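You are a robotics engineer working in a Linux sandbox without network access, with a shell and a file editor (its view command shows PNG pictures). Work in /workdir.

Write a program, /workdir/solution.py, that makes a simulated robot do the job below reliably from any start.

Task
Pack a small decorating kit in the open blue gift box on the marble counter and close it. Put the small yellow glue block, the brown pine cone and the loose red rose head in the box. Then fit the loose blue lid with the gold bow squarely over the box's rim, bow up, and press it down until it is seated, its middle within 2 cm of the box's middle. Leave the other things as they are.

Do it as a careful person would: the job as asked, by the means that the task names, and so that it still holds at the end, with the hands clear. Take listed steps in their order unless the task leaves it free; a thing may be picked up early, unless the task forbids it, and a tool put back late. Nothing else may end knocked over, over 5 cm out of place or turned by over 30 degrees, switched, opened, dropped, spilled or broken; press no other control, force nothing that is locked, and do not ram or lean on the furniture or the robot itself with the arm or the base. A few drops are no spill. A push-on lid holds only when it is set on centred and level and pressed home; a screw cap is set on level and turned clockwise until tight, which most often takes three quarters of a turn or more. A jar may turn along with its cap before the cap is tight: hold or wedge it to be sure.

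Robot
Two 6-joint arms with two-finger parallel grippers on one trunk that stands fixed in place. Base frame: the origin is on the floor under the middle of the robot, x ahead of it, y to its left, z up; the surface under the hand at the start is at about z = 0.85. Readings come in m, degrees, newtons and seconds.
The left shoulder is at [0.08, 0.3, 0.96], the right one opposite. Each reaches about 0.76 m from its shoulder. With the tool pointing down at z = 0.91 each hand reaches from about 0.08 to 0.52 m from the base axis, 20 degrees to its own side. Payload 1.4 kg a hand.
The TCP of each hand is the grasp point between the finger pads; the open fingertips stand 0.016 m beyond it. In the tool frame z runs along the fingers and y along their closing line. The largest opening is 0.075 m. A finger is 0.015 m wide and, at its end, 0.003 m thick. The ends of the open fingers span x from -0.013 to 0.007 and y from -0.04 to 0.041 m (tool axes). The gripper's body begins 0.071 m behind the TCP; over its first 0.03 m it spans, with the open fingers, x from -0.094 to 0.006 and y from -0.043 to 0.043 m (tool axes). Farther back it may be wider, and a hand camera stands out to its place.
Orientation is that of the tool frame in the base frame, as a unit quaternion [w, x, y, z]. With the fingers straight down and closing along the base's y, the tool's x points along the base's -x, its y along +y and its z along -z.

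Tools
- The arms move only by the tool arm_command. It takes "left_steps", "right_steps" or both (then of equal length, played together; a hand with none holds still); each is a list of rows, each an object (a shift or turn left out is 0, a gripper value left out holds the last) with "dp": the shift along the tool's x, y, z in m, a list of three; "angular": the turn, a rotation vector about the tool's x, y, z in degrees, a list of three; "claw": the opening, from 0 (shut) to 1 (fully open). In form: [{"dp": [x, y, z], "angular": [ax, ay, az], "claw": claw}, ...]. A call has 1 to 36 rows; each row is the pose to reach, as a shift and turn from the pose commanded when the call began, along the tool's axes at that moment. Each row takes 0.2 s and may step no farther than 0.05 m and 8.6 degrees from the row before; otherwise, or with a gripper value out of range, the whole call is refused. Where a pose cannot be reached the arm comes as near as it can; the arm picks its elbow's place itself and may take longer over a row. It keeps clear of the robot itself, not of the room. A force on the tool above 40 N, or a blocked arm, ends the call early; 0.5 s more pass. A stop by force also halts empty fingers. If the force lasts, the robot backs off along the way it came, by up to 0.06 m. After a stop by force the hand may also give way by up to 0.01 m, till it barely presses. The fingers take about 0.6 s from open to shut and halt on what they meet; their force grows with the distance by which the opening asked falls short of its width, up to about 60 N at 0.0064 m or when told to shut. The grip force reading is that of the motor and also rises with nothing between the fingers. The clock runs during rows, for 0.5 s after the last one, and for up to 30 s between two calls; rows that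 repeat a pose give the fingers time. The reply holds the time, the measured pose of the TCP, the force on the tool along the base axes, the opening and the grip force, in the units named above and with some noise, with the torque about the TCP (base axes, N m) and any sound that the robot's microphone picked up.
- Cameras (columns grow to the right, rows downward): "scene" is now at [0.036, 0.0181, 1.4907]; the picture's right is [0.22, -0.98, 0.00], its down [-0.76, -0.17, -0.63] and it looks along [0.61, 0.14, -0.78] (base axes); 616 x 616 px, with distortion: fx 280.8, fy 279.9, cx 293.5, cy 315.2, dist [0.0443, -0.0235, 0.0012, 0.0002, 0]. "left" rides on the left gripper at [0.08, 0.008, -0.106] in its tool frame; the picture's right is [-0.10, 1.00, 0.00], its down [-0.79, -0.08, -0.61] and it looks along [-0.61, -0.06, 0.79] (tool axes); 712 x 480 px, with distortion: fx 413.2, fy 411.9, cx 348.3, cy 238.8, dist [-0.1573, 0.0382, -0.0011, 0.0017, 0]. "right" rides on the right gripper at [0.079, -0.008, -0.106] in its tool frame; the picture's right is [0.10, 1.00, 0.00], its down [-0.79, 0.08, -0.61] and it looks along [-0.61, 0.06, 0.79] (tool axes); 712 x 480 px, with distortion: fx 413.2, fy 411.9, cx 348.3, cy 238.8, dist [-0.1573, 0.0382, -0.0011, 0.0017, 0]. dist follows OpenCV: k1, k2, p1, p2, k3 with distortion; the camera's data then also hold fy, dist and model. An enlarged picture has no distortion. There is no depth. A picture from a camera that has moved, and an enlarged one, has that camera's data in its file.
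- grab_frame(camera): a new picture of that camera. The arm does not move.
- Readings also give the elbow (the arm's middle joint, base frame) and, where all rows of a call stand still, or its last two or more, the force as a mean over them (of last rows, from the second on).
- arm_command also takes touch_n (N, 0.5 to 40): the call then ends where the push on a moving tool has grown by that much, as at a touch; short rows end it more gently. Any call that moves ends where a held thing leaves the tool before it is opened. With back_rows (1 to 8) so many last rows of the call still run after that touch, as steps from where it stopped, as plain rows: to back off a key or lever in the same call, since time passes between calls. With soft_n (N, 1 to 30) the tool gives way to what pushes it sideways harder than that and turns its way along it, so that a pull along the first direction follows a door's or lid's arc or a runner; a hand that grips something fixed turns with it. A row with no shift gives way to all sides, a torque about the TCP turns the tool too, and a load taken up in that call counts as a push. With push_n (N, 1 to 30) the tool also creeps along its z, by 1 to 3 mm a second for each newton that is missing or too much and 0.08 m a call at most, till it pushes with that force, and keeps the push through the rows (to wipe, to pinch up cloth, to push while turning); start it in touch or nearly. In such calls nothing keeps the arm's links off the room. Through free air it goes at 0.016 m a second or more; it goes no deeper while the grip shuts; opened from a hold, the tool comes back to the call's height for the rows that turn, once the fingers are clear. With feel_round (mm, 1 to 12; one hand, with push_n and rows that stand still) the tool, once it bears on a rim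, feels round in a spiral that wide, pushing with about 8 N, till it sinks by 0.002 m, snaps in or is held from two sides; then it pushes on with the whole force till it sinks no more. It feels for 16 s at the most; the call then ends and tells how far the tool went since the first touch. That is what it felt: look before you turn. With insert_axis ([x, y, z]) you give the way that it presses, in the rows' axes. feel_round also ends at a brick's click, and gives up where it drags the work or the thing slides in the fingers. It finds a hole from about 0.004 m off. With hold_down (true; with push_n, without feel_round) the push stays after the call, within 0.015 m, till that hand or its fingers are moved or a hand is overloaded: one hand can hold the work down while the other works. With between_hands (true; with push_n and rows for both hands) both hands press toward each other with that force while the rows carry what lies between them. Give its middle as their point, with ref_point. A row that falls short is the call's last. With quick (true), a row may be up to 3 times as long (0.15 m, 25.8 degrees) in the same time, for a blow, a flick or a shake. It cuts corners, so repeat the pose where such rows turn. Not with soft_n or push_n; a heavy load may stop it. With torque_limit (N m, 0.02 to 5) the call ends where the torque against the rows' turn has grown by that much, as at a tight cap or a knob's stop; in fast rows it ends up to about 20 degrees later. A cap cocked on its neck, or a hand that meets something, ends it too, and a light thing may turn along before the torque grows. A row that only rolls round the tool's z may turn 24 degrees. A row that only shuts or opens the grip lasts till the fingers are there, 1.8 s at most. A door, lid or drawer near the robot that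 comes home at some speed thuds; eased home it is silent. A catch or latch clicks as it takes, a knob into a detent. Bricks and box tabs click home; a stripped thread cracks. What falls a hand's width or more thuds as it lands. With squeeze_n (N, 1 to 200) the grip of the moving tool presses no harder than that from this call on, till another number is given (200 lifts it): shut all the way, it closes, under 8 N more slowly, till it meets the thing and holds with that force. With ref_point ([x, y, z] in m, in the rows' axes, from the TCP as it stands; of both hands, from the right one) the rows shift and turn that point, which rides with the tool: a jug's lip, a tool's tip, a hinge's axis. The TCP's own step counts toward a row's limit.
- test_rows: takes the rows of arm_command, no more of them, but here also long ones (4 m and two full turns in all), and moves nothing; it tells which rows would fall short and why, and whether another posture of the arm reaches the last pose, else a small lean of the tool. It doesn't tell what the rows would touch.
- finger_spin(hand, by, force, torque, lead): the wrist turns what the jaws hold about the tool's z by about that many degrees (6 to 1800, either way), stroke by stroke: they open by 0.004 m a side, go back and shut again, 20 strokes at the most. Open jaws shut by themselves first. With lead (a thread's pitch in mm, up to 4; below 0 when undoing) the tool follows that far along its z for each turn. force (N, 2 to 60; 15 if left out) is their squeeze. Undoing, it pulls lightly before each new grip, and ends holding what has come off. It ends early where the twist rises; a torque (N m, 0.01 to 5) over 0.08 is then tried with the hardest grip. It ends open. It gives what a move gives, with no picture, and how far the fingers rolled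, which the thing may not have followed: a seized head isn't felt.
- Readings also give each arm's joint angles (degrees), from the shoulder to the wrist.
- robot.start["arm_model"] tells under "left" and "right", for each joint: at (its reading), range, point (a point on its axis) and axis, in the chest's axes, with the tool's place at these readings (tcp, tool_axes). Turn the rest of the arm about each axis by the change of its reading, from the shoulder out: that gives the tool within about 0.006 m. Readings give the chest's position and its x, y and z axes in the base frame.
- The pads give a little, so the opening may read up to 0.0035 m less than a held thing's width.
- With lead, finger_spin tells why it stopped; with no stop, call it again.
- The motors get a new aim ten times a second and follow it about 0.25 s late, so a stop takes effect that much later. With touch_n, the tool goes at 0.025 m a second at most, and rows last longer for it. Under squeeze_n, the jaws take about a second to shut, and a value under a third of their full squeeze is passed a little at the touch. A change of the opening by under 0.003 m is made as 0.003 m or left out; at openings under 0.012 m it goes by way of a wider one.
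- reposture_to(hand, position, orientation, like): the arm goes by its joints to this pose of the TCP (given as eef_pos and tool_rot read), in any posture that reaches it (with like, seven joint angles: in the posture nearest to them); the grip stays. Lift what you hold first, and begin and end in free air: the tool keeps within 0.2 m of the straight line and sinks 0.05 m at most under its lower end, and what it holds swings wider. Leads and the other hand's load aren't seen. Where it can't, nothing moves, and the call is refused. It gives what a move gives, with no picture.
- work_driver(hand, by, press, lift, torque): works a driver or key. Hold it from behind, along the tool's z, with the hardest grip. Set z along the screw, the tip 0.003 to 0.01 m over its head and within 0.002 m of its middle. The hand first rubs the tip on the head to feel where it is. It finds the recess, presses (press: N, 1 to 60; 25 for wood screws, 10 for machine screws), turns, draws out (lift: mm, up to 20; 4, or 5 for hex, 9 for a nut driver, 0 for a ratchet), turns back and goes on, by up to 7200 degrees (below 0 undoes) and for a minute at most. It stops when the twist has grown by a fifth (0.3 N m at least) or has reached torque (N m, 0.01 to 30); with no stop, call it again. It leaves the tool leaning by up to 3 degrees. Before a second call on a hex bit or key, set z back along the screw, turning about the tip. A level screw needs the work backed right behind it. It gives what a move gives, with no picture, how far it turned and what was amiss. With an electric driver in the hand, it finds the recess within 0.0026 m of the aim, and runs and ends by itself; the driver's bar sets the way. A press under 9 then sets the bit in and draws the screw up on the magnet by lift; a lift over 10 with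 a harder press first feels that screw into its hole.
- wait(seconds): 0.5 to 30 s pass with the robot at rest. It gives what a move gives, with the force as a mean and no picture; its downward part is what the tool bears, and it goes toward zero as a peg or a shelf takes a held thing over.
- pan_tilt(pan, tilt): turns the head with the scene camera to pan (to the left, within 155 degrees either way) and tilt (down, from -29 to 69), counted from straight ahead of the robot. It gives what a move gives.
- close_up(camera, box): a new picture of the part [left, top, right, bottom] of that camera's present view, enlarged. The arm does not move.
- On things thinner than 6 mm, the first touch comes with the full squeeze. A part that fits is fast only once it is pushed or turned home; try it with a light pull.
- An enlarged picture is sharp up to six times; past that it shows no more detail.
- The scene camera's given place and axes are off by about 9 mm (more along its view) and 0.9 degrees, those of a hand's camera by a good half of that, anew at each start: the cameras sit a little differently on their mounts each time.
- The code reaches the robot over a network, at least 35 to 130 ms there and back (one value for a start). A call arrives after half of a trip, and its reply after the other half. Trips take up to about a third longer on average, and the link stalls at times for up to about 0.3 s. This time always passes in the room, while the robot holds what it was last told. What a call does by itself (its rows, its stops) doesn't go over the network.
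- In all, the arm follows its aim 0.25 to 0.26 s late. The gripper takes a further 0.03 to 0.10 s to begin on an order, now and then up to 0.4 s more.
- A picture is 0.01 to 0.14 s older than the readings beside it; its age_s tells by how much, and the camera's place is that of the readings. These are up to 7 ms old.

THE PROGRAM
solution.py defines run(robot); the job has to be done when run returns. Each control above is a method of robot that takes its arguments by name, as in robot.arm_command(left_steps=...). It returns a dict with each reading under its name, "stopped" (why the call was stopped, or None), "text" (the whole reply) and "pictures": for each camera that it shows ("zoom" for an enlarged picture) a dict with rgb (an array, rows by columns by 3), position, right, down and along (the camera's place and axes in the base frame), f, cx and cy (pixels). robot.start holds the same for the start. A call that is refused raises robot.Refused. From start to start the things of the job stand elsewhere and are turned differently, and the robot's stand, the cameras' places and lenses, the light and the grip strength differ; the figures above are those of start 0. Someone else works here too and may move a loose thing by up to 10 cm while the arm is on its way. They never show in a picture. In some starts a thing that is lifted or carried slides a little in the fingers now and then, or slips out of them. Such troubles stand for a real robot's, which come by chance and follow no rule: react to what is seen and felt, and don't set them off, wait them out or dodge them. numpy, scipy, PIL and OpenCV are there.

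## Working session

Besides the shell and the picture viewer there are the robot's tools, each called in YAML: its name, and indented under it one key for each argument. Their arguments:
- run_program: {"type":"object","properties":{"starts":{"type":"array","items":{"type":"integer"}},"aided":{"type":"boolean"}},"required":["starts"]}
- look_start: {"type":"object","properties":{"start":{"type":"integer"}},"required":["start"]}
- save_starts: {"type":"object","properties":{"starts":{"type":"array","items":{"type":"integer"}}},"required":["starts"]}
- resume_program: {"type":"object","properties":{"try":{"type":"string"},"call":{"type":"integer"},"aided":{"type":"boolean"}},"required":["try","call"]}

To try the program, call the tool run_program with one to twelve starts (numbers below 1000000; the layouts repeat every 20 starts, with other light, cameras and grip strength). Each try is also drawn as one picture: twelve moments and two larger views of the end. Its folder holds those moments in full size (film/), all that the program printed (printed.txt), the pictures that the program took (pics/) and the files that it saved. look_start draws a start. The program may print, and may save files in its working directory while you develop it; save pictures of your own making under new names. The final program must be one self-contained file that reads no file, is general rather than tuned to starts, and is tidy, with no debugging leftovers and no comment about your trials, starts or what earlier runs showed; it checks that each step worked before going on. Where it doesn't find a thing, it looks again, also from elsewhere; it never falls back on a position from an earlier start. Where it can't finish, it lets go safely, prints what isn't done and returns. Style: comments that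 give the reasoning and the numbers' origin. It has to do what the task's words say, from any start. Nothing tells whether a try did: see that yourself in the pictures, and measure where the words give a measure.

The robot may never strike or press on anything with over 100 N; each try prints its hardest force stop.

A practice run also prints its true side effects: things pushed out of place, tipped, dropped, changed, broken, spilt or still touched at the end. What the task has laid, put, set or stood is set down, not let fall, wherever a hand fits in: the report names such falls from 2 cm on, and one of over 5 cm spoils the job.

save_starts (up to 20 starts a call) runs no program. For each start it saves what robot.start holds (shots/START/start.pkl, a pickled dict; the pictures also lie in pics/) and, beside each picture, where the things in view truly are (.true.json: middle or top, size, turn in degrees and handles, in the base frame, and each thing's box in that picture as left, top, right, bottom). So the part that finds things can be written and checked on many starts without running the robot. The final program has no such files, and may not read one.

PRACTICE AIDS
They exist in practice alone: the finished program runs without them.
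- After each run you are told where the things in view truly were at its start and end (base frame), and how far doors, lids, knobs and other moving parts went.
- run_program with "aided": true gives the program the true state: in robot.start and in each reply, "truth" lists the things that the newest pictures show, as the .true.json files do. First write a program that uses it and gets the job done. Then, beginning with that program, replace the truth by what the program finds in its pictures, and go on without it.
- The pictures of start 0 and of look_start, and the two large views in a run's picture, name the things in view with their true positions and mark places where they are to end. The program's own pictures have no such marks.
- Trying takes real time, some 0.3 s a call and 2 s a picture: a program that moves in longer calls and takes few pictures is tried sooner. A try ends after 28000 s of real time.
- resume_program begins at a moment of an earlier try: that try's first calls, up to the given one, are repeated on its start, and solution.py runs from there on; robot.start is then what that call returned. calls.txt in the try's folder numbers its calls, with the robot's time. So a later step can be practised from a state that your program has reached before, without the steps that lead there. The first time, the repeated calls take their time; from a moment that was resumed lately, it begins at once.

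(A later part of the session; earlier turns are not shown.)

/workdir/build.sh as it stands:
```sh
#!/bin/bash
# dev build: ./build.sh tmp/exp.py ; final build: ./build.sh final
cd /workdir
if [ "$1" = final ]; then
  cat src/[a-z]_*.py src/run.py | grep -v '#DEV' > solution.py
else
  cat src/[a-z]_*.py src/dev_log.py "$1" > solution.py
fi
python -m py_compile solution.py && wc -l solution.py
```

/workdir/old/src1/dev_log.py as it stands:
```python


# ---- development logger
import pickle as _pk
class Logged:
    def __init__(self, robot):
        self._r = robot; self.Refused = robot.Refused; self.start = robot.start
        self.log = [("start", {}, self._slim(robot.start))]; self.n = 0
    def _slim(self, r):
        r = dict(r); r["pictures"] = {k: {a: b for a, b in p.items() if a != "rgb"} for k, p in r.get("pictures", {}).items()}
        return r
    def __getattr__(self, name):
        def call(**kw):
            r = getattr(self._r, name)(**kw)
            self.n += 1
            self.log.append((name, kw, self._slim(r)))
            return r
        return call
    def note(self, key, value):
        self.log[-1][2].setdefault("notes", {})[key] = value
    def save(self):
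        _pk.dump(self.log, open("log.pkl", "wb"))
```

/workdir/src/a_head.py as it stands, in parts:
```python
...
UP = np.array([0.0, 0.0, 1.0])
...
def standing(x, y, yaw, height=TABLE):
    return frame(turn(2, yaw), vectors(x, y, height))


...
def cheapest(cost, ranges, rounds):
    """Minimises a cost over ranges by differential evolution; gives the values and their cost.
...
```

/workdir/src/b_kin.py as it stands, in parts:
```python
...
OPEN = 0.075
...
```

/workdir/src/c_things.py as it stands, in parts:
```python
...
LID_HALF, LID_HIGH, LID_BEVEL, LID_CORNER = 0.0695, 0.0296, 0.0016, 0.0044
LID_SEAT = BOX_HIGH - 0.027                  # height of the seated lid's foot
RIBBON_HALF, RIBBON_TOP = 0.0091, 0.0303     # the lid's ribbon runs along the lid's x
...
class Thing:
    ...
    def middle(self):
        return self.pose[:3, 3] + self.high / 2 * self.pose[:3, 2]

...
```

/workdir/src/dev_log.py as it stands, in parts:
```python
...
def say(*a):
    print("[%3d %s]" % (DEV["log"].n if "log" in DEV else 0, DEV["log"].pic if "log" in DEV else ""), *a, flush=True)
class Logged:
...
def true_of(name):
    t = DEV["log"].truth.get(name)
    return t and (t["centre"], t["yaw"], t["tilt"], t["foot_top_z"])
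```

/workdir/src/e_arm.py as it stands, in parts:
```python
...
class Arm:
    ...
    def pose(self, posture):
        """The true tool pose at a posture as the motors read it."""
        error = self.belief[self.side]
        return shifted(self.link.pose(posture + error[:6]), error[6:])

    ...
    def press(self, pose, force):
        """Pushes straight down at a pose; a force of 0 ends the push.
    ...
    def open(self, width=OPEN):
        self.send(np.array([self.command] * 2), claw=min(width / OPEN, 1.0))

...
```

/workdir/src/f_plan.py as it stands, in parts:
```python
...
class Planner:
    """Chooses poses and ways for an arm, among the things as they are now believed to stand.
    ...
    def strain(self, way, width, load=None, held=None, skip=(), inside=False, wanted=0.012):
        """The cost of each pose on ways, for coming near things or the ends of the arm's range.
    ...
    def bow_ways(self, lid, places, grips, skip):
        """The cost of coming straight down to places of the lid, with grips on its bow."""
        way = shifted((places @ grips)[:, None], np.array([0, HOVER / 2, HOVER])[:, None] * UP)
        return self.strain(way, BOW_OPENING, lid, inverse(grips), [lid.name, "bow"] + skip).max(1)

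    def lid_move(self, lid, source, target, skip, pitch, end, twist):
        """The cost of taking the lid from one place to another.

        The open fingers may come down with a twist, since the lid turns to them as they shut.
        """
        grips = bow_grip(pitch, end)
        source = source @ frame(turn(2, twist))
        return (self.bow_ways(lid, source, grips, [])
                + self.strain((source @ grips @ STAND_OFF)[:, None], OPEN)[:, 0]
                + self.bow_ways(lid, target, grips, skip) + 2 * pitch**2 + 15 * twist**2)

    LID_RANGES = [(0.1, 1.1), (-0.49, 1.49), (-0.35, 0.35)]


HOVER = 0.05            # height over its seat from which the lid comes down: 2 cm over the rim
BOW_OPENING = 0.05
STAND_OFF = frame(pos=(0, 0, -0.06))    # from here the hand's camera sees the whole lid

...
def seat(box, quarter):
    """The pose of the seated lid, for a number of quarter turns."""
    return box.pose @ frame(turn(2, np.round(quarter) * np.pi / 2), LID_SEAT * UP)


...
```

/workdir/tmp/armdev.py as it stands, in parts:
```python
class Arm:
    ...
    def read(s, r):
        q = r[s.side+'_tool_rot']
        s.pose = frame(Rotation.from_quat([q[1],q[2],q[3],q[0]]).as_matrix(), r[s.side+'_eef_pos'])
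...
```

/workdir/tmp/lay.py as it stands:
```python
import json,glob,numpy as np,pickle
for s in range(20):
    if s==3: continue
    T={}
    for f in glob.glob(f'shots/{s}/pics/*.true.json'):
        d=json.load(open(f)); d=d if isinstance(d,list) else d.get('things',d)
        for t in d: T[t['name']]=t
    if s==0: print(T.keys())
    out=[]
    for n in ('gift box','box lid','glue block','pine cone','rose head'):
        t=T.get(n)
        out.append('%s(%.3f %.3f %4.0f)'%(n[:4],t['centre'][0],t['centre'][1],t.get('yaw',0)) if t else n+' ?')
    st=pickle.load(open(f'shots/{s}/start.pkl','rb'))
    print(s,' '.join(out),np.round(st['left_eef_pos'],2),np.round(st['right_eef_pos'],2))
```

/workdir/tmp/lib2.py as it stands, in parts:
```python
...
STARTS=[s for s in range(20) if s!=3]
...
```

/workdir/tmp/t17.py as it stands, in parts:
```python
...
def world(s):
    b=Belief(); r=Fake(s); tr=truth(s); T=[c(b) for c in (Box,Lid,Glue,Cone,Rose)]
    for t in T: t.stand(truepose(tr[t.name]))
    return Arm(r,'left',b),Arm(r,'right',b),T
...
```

View /workdir/runs/009_start1/film.png

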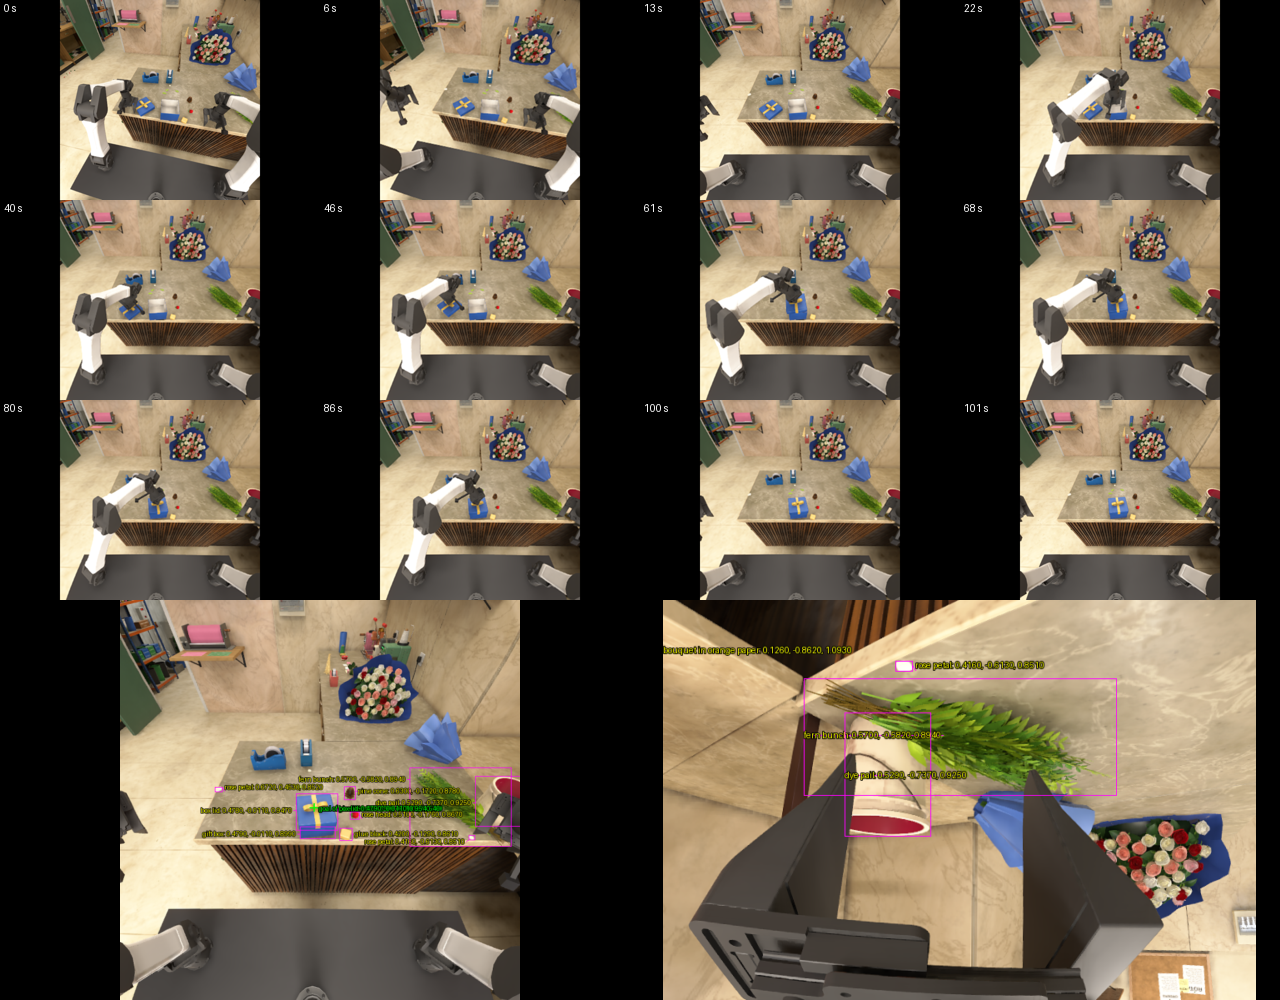

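```bash
cd /workdir; cat > tmp/t19.py <<'EOF'
import pickle
log=pickle.load(open('runs/009_start1/log.pkl','rb'))
for k in (48,50,52,54,62,64):
    n,kw,r=log[k]; print(k,n,[x for x in r.keys()]); print(r['text'][:1500]); print()
print([t for t in log[63][2]['truth'] if t['name'] in('box lid','gift box')])
EOF
python tmp/t19.py | cut -c1-700
```

```text
48 arm_command ['stopped', 'text', 't', 'left_eef_pos', 'left_tool_rot', 'left_force', 'left_ft_torque', 'left_width', 'left_gripper_force', 'left_joint angles', 'left_elbow', 'right_eef_pos', 'right_tool_rot', 'right_force', 'right_ft_torque', 'right_width', 'right_gripper_force', 'right_joint angles', 'right_elbow', "left joints allow a turn about the tool's z of", 'chest position', 'chest axes', 'head pan, tilt', 'truth', 'pictures']
t: 74.6
left_eef_pos: [0.482, -0.0125, 0.9747]
left_tool_rot: [0.247, 0.639, 0.709, -0.166]
left_force: [-8.4, 4.9, -3.8]
left_ft_torque: [0.01, -0.03, 0.02]
left_width: 0.017
left_gripper_force: 59.7
left_joint angles: [32.6, 41.8, 0.0, 51.4, 60.1, 67.1, -45.9]
left_elbow: [0.225, 0.1939, 1.157]
right_eef_pos: [0.2895, -0.4605, 1.0579]
right_tool_rot: [0.282, 0.282, 0.913, -0.088]
right_force: [1.1, -0.7, 0.7]
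right_ft_torque: [0.05, 0.04, -0.06]
right_width: 0.0751
right_gripper_force: 0.0
right_joint angles: [-35.1, -18.1, 0.0, 105.7, 58.0, 89.7, -0.6]
right_elbow: [0.009, -0.2638, 1.2109]
left joints allow a turn about the tool's z of: [70.0, -170.0]
chest position: [-0.0003, 0.0, 0.9599]
chest axes: [[1.0, 0.0, 0.0], [0.0, 1.0, 0.0], [0.0, 0.0, 1.0]]
head pan, tilt: [-0.1, 50.0]

50 arm_command ['stopped', 'text', 't', 'left_eef_pos', 'left_tool_rot', 'left_force', 'left_ft_torque', 'left_width', 'left_gripper_force', 'left_joint angles', 'left_elbow', 'right_eef_pos', 'right_tool_rot', 'right_force', 'right_ft_torque', 'right_width', 'right_gripper_force', 'right_joint angles', 'right_elbow', "left joints allow a turn about the tool's z of", 'chest position', 'chest axes', 'head pan, tilt', 'truth', 'pictures']
t: 76.2
left_eef_pos: [0.4823, -0.0135, 0.9746]
left_tool_rot: [0.253, 0.635, 0.71, -0.166]
left_force: [6.6, -2.7, 3.4]
left_ft_torque: [0.02, 0.04, -0.02]
left_width: 0.017
left_gripper_force: 60.1
left_joint angles: [32.7, 40.9, 0.0, 53.4, 58.2, 67.1, -45.3]
left_elbow: [0.222, 0.196, 1.1599]
right_eef_pos: [0.2895, -0.4605, 1.0579]
right_tool_rot: [0.282, 0.282, 0.913, -0.088]
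right_force: [0.7, -0.1, -0.6]
right_ft_torque: [-0.03, 0.06, -0.02]
right_width: 0.0751
right_gripper_force: 0.1
right_joint angles: [-35.1, -18.1, 0.0, 105.7, 58.0, 89.7, -0.6]
right_elbow: [0.009, -0.2638, 1.2109]
left joints allow a turn about the tool's z of: [70.0, -170.0]
chest position: [-0.0003, 0.0, 0.9599]
chest axes: [[1.0, 0.0, 0.0], [0.0, 1.0, 0.0], [0.0, 0.0, 1.0]]
head pan, tilt: [-0.1, 50.0]

52 arm_command ['stopped', 'text', 't', 'left_eef_pos', 'left_tool_rot', 'left_force', 'left_mean force', 'left_ft_torque', 'left_width', 'left_gripper_force', 'left_joint angles', 'left_elbow', 'right_eef_pos', 'right_tool_rot', 'right_force', 'right_mean force', 'right_ft_torque', 'right_width', 'right_gripper_force', 'right_joint angles', 'right_elbow', "left joints allow a turn about the tool's z of", 'chest position', 'chest axes', 'head pan, tilt', 'truth', 'pictures']
t: 77.9
left_eef_pos: [0.4817, -0.0112, 0.972]
left_tool_rot: [0.248, 0.637, 0.71, -0.166]
left_force: [-0.5, 0.8, 5.6]
left_mean force: [-1.01, 0.57, 5.52]
left_ft_torque: [0.01, 0.15, 0.0]
left_width: 0.017
left_gripper_force: 59.9
left_joint angles: [32.5, 40.9, 0.0, 53.7, 58.5, 67.1, -45.7]
left_elbow: [0.2231, 0.1959, 1.1588]
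right_eef_pos: [0.2895, -0.4605, 1.0579]
right_tool_rot: [0.282, 0.282, 0.913, -0.088]
right_force: [1.0, -0.2, 1.0]
right_mean force: [0.89, -0.02, -0.04]
right_ft_torque: [0.0, 0.06, -0.03]
right_width: 0.0751
right_gripper_force: 0.0
right_joint angles: [-35.1, -18.1, 0.0, 105.7, 58.0, 89.7, -0.6]
right_elbow: [0.009, -0.2638, 1.2109]
left joints allow a turn about the tool's z of: [70.0, -170.0]
chest position: [-0.0004, 0.0, 0.9599]
chest axes: [[1.0, 0.0, 0.0001], [0.0, 1.0, 0.0], [-0.0001, 0.0, 1.0]]
head pan, tilt: [-0.1, 50.0]

54 arm_command ['stopped', 'text', 't', 'left_eef_pos', 'left_tool_rot', 'left_force', 'left_mean force', 'left_ft_torque', 'left_width', 'left_gripper_force', 'left_joint angles', 'left_elbow', 'right_eef_pos', 'right_tool_rot', 'right_force', 'right_mean force', 'right_ft_torque', 'right_width', 'right_gripper_force', 'right_joint angles', 'right_elbow', "left joints allow a turn about the tool's z of", 'chest position', 'chest axes', 'head pan, tilt', 'truth', 'pictures']
t: 79.5
left_eef_pos: [0.4809, -0.01, 0.9695]
left_tool_rot: [0.244, 0.637, 0.712, -0.164]
left_force: [2.7, -1.1, 11.2]
left_mean force: [1.51, -0.82, 11.58]
left_ft_torque: [0.04, -0.02, 0.04]
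left_width: 0.0167
left_gripper_force: 60.1
left_joint angles: [32.6, 41.1, 0.0, 53.8, 58.8, 67.4, -45.7]
left_elbow: [0.2231, 0.1959, 1.1588]
right_eef_pos: [0.2895, -0.4605, 1.0579]
right_tool_rot: [0.282, 0.282, 0.913, -0.088]
right_force: [1.9, -0.4, 1.3]
right_mean force: [0.65, 0.19, 0.28]
right_ft_torque: [-0.02, 0.03, -0.01]
right_width: 0.0751
right_gripper_force: 0.0
right_joint angles: [-35.1, -18.1, 0.0, 105.7, 58.0, 89.7, -0.6]
right_elbow: [0.009, -0.2638, 1.2109]
left joints allow a turn about the tool's z of: [70.0, -170.0]
chest position: [-0.0005, 0.0, 0.9599]
chest axes: [[1.0, 0.0, 0.0002], [0.0, 1.0, 0.0], [-0.0002, 0.0, 1.0]]
head pan, tilt: [-0.1, 50.0]

62 arm_command ['stopped', 'text', 't', 'left_eef_pos', 'left_tool_rot', 'left_force', 'left_mean force', 'left_ft_torque', 'left_width', 'left_gripper_force', 'left_joint angles', 'left_elbow', 'right_eef_pos', 'right_tool_rot', 'right_force', 'right_mean force', 'right_ft_torque', 'right_width', 'right_gripper_force', 'right_joint angles', 'right_elbow', "left joints allow a turn about the tool's z of", 'chest position', 'chest axes', 'head pan, tilt', 'truth', 'pictures']
t: 86.0
left_eef_pos: [0.4774, -0.0074, 0.9594]
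left_tool_rot: [0.226, 0.64, 0.716, -0.164]
left_force: [-0.7, -0.5, 24.9]
left_mean force: [-0.36, -0.08, 24.23]
left_ft_torque: [0.03, 0.07, 0.03]
left_width: 0.0167
left_gripper_force: 59.5
left_joint angles: [32.6, 42.0, 0.0, 54.0, 59.8, 67.6, -46.1]
left_elbow: [0.2259, 0.1941, 1.1558]
right_eef_pos: [0.2895, -0.4605, 1.058]
right_tool_rot: [0.282, 0.282, 0.913, -0.088]
right_force: [0.4, 0.6, 0.5]
right_mean force: [0.86, 0.11, 0.34]
right_ft_torque: [0.02, 0.06, -0.05]
right_width: 0.0751
right_gripper_force: 0.0
right_joint angles: [-35.1, -18.1, 0.0, 105.7, 57.9, 89.7, -0.6]
right_elbow: [0.009, -0.2638, 1.2109]
left joints allow a turn about the tool's z of: [70.0, -170.0]
chest position: [-0.0007, 0.0, 0.9599]
chest axes: [[1.0, 0.0, 0.0004], [0.0, 1.0, 0.0], [-0.0004, 0.0, 1.0]]
head pan, tilt: [-0.1, 50.0]

64 arm_command ['stopped', 'text', 't', 'left_eef_pos', 'left_tool_rot', 'left_force', 'left_mean force', 'left_ft_torque', 'left_width', 'left_gripper_force', 'left_joint angles', 'left_elbow', 'right_eef_pos', 'right_tool_rot', 'right_force', 'right_mean force', 'right_ft_torque', 'right_width', 'right_gripper_force', 'right_joint angles', 'right_elbow', "left joints allow a turn about the tool's z of", 'chest position', 'chest axes', 'head pan, tilt', 'stops so far', 'stopped in row 5 (left hand)', 'truth', 'pictures']
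t: 88.1
left_eef_pos: [0.4826, -0.0124, 0.9708]
left_tool_rot: [0.253, 0.639, 0.707, -0.167]
left_force: [-0.8, 0.0, 0.6]
left_mean force: [-0.26, 0.15, 27.83]
left_ft_torque: [0.01, 0.06, -0.05]
left_width: 0.0167
left_gripper_force: 59.8
left_joint angles: [32.5, 40.6, 0.0, 54.7, 57.3, 66.8, -46.0]
left_elbow: [0.222, 0.197, 1.1602]
right_eef_pos: [0.2895, -0.4605, 1.0579]
right_tool_rot: [0.282, 0.282, 0.913, -0.088]
right_force: [0.4, 0.2, 0.3]
right_mean force: [0.49, -0.01, 0.28]
right_ft_torque: [-0.02, 0.03, -0.01]
right_width: 0.0751
right_gripper_force: 0.0
right_joint angles: [-35.1, -18.1, 0.0, 105.7, 58.0, 89.7, -0.6]
right_elbow: [0.009, -0.2638, 1.2109]
left joints allow a turn about the tool's z of: [70.0, -170.0]
chest position: [-0.0003, 0.0, 0.9599]
chest axes: [[1.0, 0.0, 0.0], [0.0, 1.0, 0.0], [0.0, 0.0, 1.0]]
head pan, tilt: [-0.1, 50.0]
stops so far: 1
stopped in row 5 (left hand): the arm was blocked; the commanded pose is now the measured one

[{'name': 'gift box', 'centre': [0.478, -0.01, 0.898], 'size': [0.131, 0.131, 0.097], 'yaw': -173.0, 'tilt': 0, 'foot_top_z': [0.849, 0.946]}, {'name': 'box lid', 'centre': [0.478, -0.009, 0.945], 'size': [0.139, 0.139, 0.052], 'yaw': -83.0, 'tilt': 0, 'foot_top_z': [0.919, 0.971]}]
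```

```bash
cd /workdir; cat > tmp/exp4.py <<'EOF'

def run(robot):
    robot = Logged(robot)
    r = robot.start
    R = Rotation.from_quat(np.roll(r["left_tool_rot"], -1)).as_matrix()
    for k in range(4):
        rows = [{"dp": (R.T @ (UP * 0.004 * (i + 1))).tolist()} for i in range(3)]
        rep = robot.arm_command(left_steps=rows)
        robot.close_up(camera="scene", box=[250, 230, 400, 380])
        say(rep["left_eef_pos"], rep["left_force"], true_of("box lid"), true_of("gift box"))
EOF
./build.sh tmp/exp4.py
```

```text
1299 solution.py
```

resume_program:
  try: "009_start1"
  call: 65
  aided: true

```text
start 1: the program ran to its end; ended at 94 s after 8 calls; force stops 0; side effects: gift box lid is still touched; picture: runs/010_start1/film.png
truly, at the start (base frame, m): glue block middle [0.42, -0.129, 0.861], turned -20.0 degrees; gift box middle [0.467, -0.007, 0.898], turned -175.0 degrees; pine cone middle [0.63, -0.172, 0.878], turned -174.0 degrees; rose head middle [0.51, -0.176, 0.867], turned -89.0 degrees; box lid middle [0.491, 0.21, 0.876], turned 47.0 degrees; fern bunch middle [0.57, -0.582, 0.894], turned -90.0 degrees; fallen leaf middle [0.689, 0.057, 0.852], turned -90.0 degrees; fallen leaf middle [0.741, -0.059, 0.852], turned 60.0 degrees; fallen leaf middle [0.74, 0.035, 0.852], turned -40.0 degrees
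truly, at the end (base frame, m): glue block middle [0.42, -0.129, 0.861], turned -20.0 degrees; gift box middle [0.472, -0.006, 0.899], turned -173.0 degrees; pine cone middle [0.63, -0.172, 0.878], turned -174.0 degrees; rose head middle [0.51, -0.176, 0.867], turned -89.0 degrees; box lid middle [0.474, -0.006, 0.981], turned -83.0 degrees; fallen leaf middle [0.689, 0.057, 0.852], turned -90.0 degrees; rose petal middle [0.416, -0.613, 0.851], turned 110.0 degrees; fallen leaf middle [0.74, 0.035, 0.852], turned -40.0 degrees; fallen leaf middle [0.741, -0.059, 0.852], turned 60.0 degrees; fern bunch middle [0.57, -0.582, 0.894], turned -90.0 degrees; dye pail middle [0.529, -0.737, 0.925], turned -90.0 degrees; bouquet in orange paper middle [0.126, -0.862, 1.093], turned -90.0 degrees
truly, parts that move: blue tape dispenser roll turns from 0 (shut) to 360 (open) degrees: -0 at the start, -0 to -0 on the way, -0 at the end
[  1 ] REPLY None ['stops so far: 1']
[  2 sz] [0.48, -0.0099, 0.9734] [-7.0, 3.5, -2.7] ([0.477, -0.008, 0.949], -83.0, 1, [0.921, 0.977]) ([0.476, -0.009, 0.899], -173.0, 0, [0.85, 0.947])
[  3 sz] REPLY None ['stops so far: 1']
[  4 sz] [0.4767, -0.0072, 0.9808] [-1.0, 1.1, -1.0] ([0.473, -0.005, 0.956], -83.0, 3, [0.926, 0.986]) ([0.472, -0.006, 0.899], -173.0, 0, [0.85, 0.947])
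[  5 sz] REPLY None ['stops so far: 1']
[  6 sz] [0.4775, -0.0075, 0.9933] [-6.8, 4.9, -3.7] ([0.474, -0.006, 0.969], -83.0, 3, [0.939, 1.0]) ([0.472, -0.005, 0.899], -173.0, 0, [0.85, 0.947])
[  7 sz] REPLY None ['stops so far: 1']
[  8 sz] [0.478, -0.0077, 1.0053] [-6.8, 3.4, -4.0] ([0.474, -0.006, 0.981], -83.0, 3, [0.951, 1.011]) ([0.472, -0.006, 0.899], -173.0, 0, [0.85, 0.947])
```

```bash
cd /workdir
sed -i 's/^LID_SEAT = BOX_HIGH - 0.027 /LID_SEAT = 0.071             /' src/c_things.py; grep -n LID_SEAT src/c_things.py; cat tmp/t17.py; cat tmp/t18.py; python tmp/lay.py
```

```text
8:LID_SEAT = 0.071                              # height of the seated lid's foot
exec(open('/workdir/tmp/lib2.py').read())
class Fake:
    def __init__(s,n): s.start=pickle.load(open(f'/workdir/shots/{n}/start.pkl','rb'))
def world(s):
    b=Belief(); r=Fake(s); tr=truth(s); T=[c(b) for c in (Box,Lid,Glue,Cone,Rose)]
    for t in T: t.stand(truepose(tr[t.name]))
    return Arm(r,'left',b),Arm(r,'right',b),T
if __name__=='__main__':
  print(len(FINGER_POINTS),len(BODY_POINTS),len(OUTER_POINTS))
  for s in [int(a) for a in sys.argv[1:]] or STARTS:
    L,R,T=world(s); box=T[0]
    for it in [T[int(c)] for c in os.environ.get('O','234')]:
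        t0=time.time(); P=Planner(R,T); way,w,ct,c=P.pick(it,box); t1=time.time()
        R.read=way[0]; it.free(it.pose,.001,R); R.load=it
        P=Planner(R,T); w2,c2=P.drop(it,box); v=P.last; held=inverse(R.tool)@it.pose
        st=P.strain(w2,it.width+.008,it,held,[it.name],True,.008).max()
        print('%2d %-10s pick %.1f (%.1f) w %.0f tilt %.0f roll %4.0f| drop %.1f strain %.1f uv %s turn/tip/bank %s fall %.0f way %s room %.0f | %.1fs %.1fs'%(s,it.name,ct,c,w*1000,180-np.degrees(tilt_of(way[0])),np.degrees(R.posture(way[0])[5]),c2,st,(v[:2]*1000).round(),np.degrees(v[2:5]).round(),v[5]*1000,(v[6:]*[1000,1000,57]).round(),1000*R.link.room(R.posture(w2)).min(),t1-t0,time.time()-t1))
        it.stand(w2[0]@held,height=TABLE+BOX_FLOOR); R.load=None; it.packed=True
exec(open('/workdir/tmp/lib2.py').read())
log,pics=loadrun('/workdir/runs/007_start1'); st=log[0][2]
L=Linkage(st,'left'); cmd=toolpose(st,'left'); rows=[]
for n,(name,kw,r) in enumerate(log):
    if name=='arm_command' and 'left_steps' in kw:
        row=kw['left_steps'][-1]; cmd=cmd@nudged(np.eye(4),np.r_[row['dp'],np.radians(row['angular'])])
        T=toolpose(r,'left'); q=L.posture(T); lag=L.posture(cmd)-q
        J=jacobian(lambda d:difference(L.pose(q+d),T),6)[1]
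        w=np.r_[r.get('left_mean force',r['left_force']),r['left_ft_torque']]
        rows.append(np.r_[lag,-J.T@w])
        if n>54: print(n,np.degrees(lag),-J.T@w,w, np.degrees(q).round())
R=np.array(rows)
for j in range(6):
    k=np.polyfit(R[:,j],R[:,6+j],1); print(j,k,np.std(R[:,6+j]-np.polyval(k,R[:,j])))
print(log[76][2]['text'])
dict_keys(['glue block', 'gift box', 'pine cone', 'rose head', 'box lid', 'fern bunch', 'rose petal', 'fallen leaf'])
0 gift(0.434 0.029  -51) box (0.483 0.289   22) glue(0.378 -0.189 -106) pine(0.533 -0.150   80) rose(0.575 -0.233  114) [0.31 0.3  0.89] [ 0.4  -0.3   0.88]
1 gift(0.467 -0.007 -175) box (0.491 0.210   47) glue(0.420 -0.129  -20) pine(0.630 -0.172 -174) rose(0.510 -0.176  -89) [0.4  0.3  0.89] [ 0.4  -0.3   0.88]
2 gift(0.485 0.016 -100) box (0.594 0.344  147) glue(0.559 -0.182  152) pine(0.623 -0.073  -19) rose(0.486 -0.205  -35) [0.4  0.3  0.88] [ 0.4  -0.3   0.88]
4 gift(0.482 0.073   36) box (0.480 0.363 -116) glue(0.418 -0.082  -52) pine(0.539 -0.125  107) rose(0.607 -0.204   18) [0.31 0.3  0.89] [ 0.4  -0.3   0.89]
5 gift(0.550 0.035   -8) box (0.469 0.336   87) glue(0.372 -0.147  164) pine(0.554 -0.168   -7) rose(0.465 -0.100  134) [0.31 0.3  0.88] [ 0.4  -0.3   0.88]
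6 gift(0.457 0.101 -119) box (0.568 0.289  176) glue(0.540 -0.125  -68) pine(0.580 -0.192  -79) rose(0.397 -0.078  -38) [0.4  0.3  0.89] [ 0.4  -0.3   0.89]
7 gift(0.513 0.001  -15) box (0.607 0.201  -98) glue(0.426 -0.257  108) pine(0.463 -0.160  138) rose(0.559 -0.213  -25) [0.4  0.3  0.89] [ 0.31 -0.3   0.88]
8 gift(0.581 0.001   94) box (0.488 0.329  161) glue(0.369 0.007  -39) pine(0.605 -0.156  -53) rose(0.514 -0.202  159) [0.39 0.3  0.89] [ 0.4  -0.3   0.88]
9 gift(0.554 -0.068  -84) box (0.474 0.282   65) glue(0.504 -0.216  -85) pine(0.589 -0.219 -135) rose(0.427 -0.156 -157) [0.31 0.3  0.89] [ 0.4  -0.3   0.88]
10 gift(0.502 -0.032  140) box (0.583 0.167  -78) glue(0.423 -0.195 -144) pine(0.534 -0.184   37) rose(0.479 -0.261  -89) [0.4  0.3  0.88] [ 0.4  -0.3   0.88]
11 gift(0.446 0.133    4) box (0.425 0.312   87) glue(0.402 -0.074 -170) pine(0.502 -0.086 -104) rose(0.539 -0.183 -168) [0.3  0.3  0.88] [ 0.4  -0.3   0.88]
12 gift(0.541 0.027  -57) box (0.635 0.279  -54) glue(0.583 -0.135  -83) pine(0.665 -0.242 -101) rose(0.599 -0.206  170) [0.4  0.3  0.88] [ 0.4  -0.3   0.88]
13 gift(0.469 -0.033   51) box (0.581 0.172  -28) glue(0.457 -0.194  151) pine(0.604 -0.141 -140) rose(0.626 -0.215 -130) [0.4  0.3  0.89] [ 0.4  -0.3   0.88]
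14 gift(0.558 -0.079   89) box (0.477 0.195   36) glue(0.432 -0.177  156) pine(0.546 -0.192   19) rose(0.587 -0.261   99) [0.39 0.3  0.89] [ 0.4  -0.3   0.88]
15 gift(0.632 -0.056    0) box (0.572 0.167  129) glue(0.475 -0.163  138) pine(0.581 -0.200   54) rose(0.449 -0.253   -8) [0.39 0.3  0.89] [ 0.4  -0.3   0.88]
16 gift(0.510 0.019  179) box (0.541 0.351 -179) glue(0.554 -0.111  -78) pine(0.493 -0.182  147) rose(0.610 -0.170  -80) [0.4  0.3  0.89] [ 0.4  -0.3   0.88]
17 gift(0.642 -0.047   94) box (0.639 0.144  166) glue(0.504 -0.196   50) pine(0.652 -0.165 -126) rose(0.617 -0.241   69) [0.4  0.3  0.89] [ 0.4  -0.3   0.88]
18 gift(0.479 -0.058   37) box (0.482 0.217  163) glue(0.502 -0.232   32) pine(0.652 -0.208  -37) rose(0.606 -0.301  131) [0.4  0.3  0.88] [ 0.39 -0.3   0.88]
19 gift(0.562 -0.037   23) box (0.498 0.210    5) glue(0.453 -0.252  127) pine(0.649 -0.171  -87) rose(0.585 -0.250   25) [0.4  0.3  0.89] [ 0.4  -0.3   0.88]
```

```bash
cd /workdir; cat > tmp/t20.py <<'EOF'
exec(open('/workdir/tmp/t17.py').read().split("if __name__")[0])
from functools import partial
for s in [int(a) for a in sys.argv[1:]] or STARTS:
    L,R,T=world(s); box,lid=T[:2]; xs=[t.middle[0] for t in T]; ys=[t.middle[1] for t in T]
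    PP=[Planner(a,T) for a in (L,R)]
    for P in PP:
        for t in T[2:]: del P.solids[t.name]
    def onto(P,src,q,*g): return P.lid_move(lid,src,seat(box,q),[box.name],*g)
    rg=[(-.49,3.49)]+Planner.LID_RANGES; t0=time.time()
    pl=[cheapest(partial(onto,P,lid.pose[None]),rg,25) for P in PP]; t1=time.time()
    def relay(x,y,yaw,*v):
        spot=standing(x,y,yaw)
        return PP[0].lid_move(lid,lid.pose[None],spot,[],*v[:3])+onto(PP[1],spot,*v[3:])
    b,c=cheapest(relay,[(min(xs)+.02,.62),(min(ys),max(ys)),(-np.pi/2,np.pi/2)]+Planner.LID_RANGES+rg,50)
    print(s,' | '.join('%.1f p%.0f tw%.0f'%(c_,np.degrees(b_[1]),np.degrees(b_[3])) for b_,c_ in pl),'relay %.1f'%c,b[:2],np.degrees(b[[3,5,7,9]]).round(),'%.1f %.1f'%(t1-t0,time.time()-t1))
EOF
python tmp/t20.py
```

```text
0 1.2 p19 tw0 | 20.7 p63 tw20 relay 4.0 [ 0.4  -0.16] [32. -0. 26.  0.] 0.9 1.7
1 1.7 p34 tw0 | 2.9 p52 tw-7 relay 5.2 [ 0.44 -0.17] [48. -8. 29.  0.] 0.8 1.7
2 1.6 p33 tw0 | 2609.7 p63 tw20 relay 5.2 [0.51 0.2 ] [27.  0. 53.  2.] 0.7 1.7
4 1.3 p23 tw-0 | 249.1 p63 tw-15 relay 4.4 [0.44 0.22] [ 6.  1. 48. -0.] 0.7 1.6
5 2.4 p42 tw-9 | 145.9 p63 tw-20 relay 4.6 [0.39 0.17] [ 6.  0. 51. -0.] 0.8 1.6
6 1.2 p18 tw-0 | 346.4 p63 tw20 relay 4.5 [ 0.42 -0.07] [27.  0. 42. -0.] 0.8 1.7
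7 45.1 p40 tw20 | 444.9 p63 tw-13 relay 48.2 [ 0.45 -0.16] [40. 20. 43. -0.] 0.8 1.7
8 3.1 p58 tw0 | 728.0 p63 tw20 relay 4.4 [0.43 0.12] [ 6. -0. 48. -0.] 0.7 1.5
9 3.1 p59 tw-1 | 7.4 p63 tw-16 relay 3.8 [0.45 0.11] [ 6.  0. 36.  0.] 0.8 1.6
10 3.3 p37 tw18 | 318.2 p63 tw-20 relay 7.2 [0.51 0.17] [31. 15. 63.  6.] 0.8 1.8
11 1.1 p16 tw0 | 201.1 p63 tw-20 relay 4.6 [ 0.42 -0.02] [14.  1. 49. -0.] 0.7 1.6
12 2.0 p40 tw2 | 3832.2 p63 tw-20 relay 6.6 [ 0.56 -0.16] [56. 12. 43. -0.] 0.7 1.7
13 1.6 p32 tw0 | 98.1 p63 tw20 relay 4.6 [0.48 0.13] [24. -0. 44.  3.] 0.7 1.6
14 8.0 p63 tw0 | 2.4 p48 tw0 relay 3.8 [0.45 0.09] [ 6. -0. 36. -0.] 0.7 1.6
15 78.2 p63 tw9 | 883.0 p63 tw20 relay 5.0 [0.48 0.1 ] [24.  0. 52. -0.] 0.8 1.6
16 2.0 p40 tw0 | 670.2 p63 tw20 relay 5.1 [0.51 0.18] [13. -0. 57.  1.] 0.7 1.6
17 116.7 p63 tw0 | 63.1 p63 tw20 relay 5.6 [0.53 0.12] [38. -1. 54.  0.] 0.8 1.7
18 1.8 p37 tw-0 | 7.1 p63 tw20 relay 4.1 [0.5  0.12] [12. -0. 40.  1.] 0.7 1.5
19 2.5 p50 tw-0 | 3.3 p61 tw4 relay 4.0 [0.47 0.11] [ 7. -0. 40.  1.] 0.7 1.5
```

```bash
cd /workdir; python - <<'EOF'
import re
p='src/f_plan.py'; s=open(p).read()
s=s.replace("return self.strain(way, BOW_OPENING, lid,","return self.strain(way, OPEN, lid,")
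s=s.replace("BOW_OPENING = 0.05\n","")
s=s.replace("2 * pitch**2 + 15 * twist**2)","2 * pitch**2 + 8 * twist**2)")
s=s.replace("(-0.49, 1.49), (-0.35, 0.35)]","(-0.49, 1.49), (-0.75, 0.75)]")
open(p,'w').write(s)
EOF
python tmp/t20.py 7 10 17 15 12
```

```text
7 5.4 p38 tw38 | 211.1 p63 tw-43 relay 8.6 [ 0.45 -0.16] [38. 38. 43.  1.] 0.8 1.7
10 2.6 p37 tw18 | 276.5 p63 tw-24 relay 7.5 [ 0.44 -0.17] [41. 34. 33.  3.] 0.8 1.8
17 116.7 p63 tw0 | 30.3 p63 tw39 relay 5.6 [0.54 0.12] [38. -1. 54. -0.] 0.8 1.7
15 78.1 p63 tw9 | 66.6 p63 tw43 relay 5.0 [0.49 0.14] [24.  1. 52. -0.] 0.8 1.6
12 2.0 p39 tw4 | 1651.5 p63 tw-43 relay 6.3 [ 0.56 -0.15] [55. 12. 43. -1.] 0.8 1.8
```

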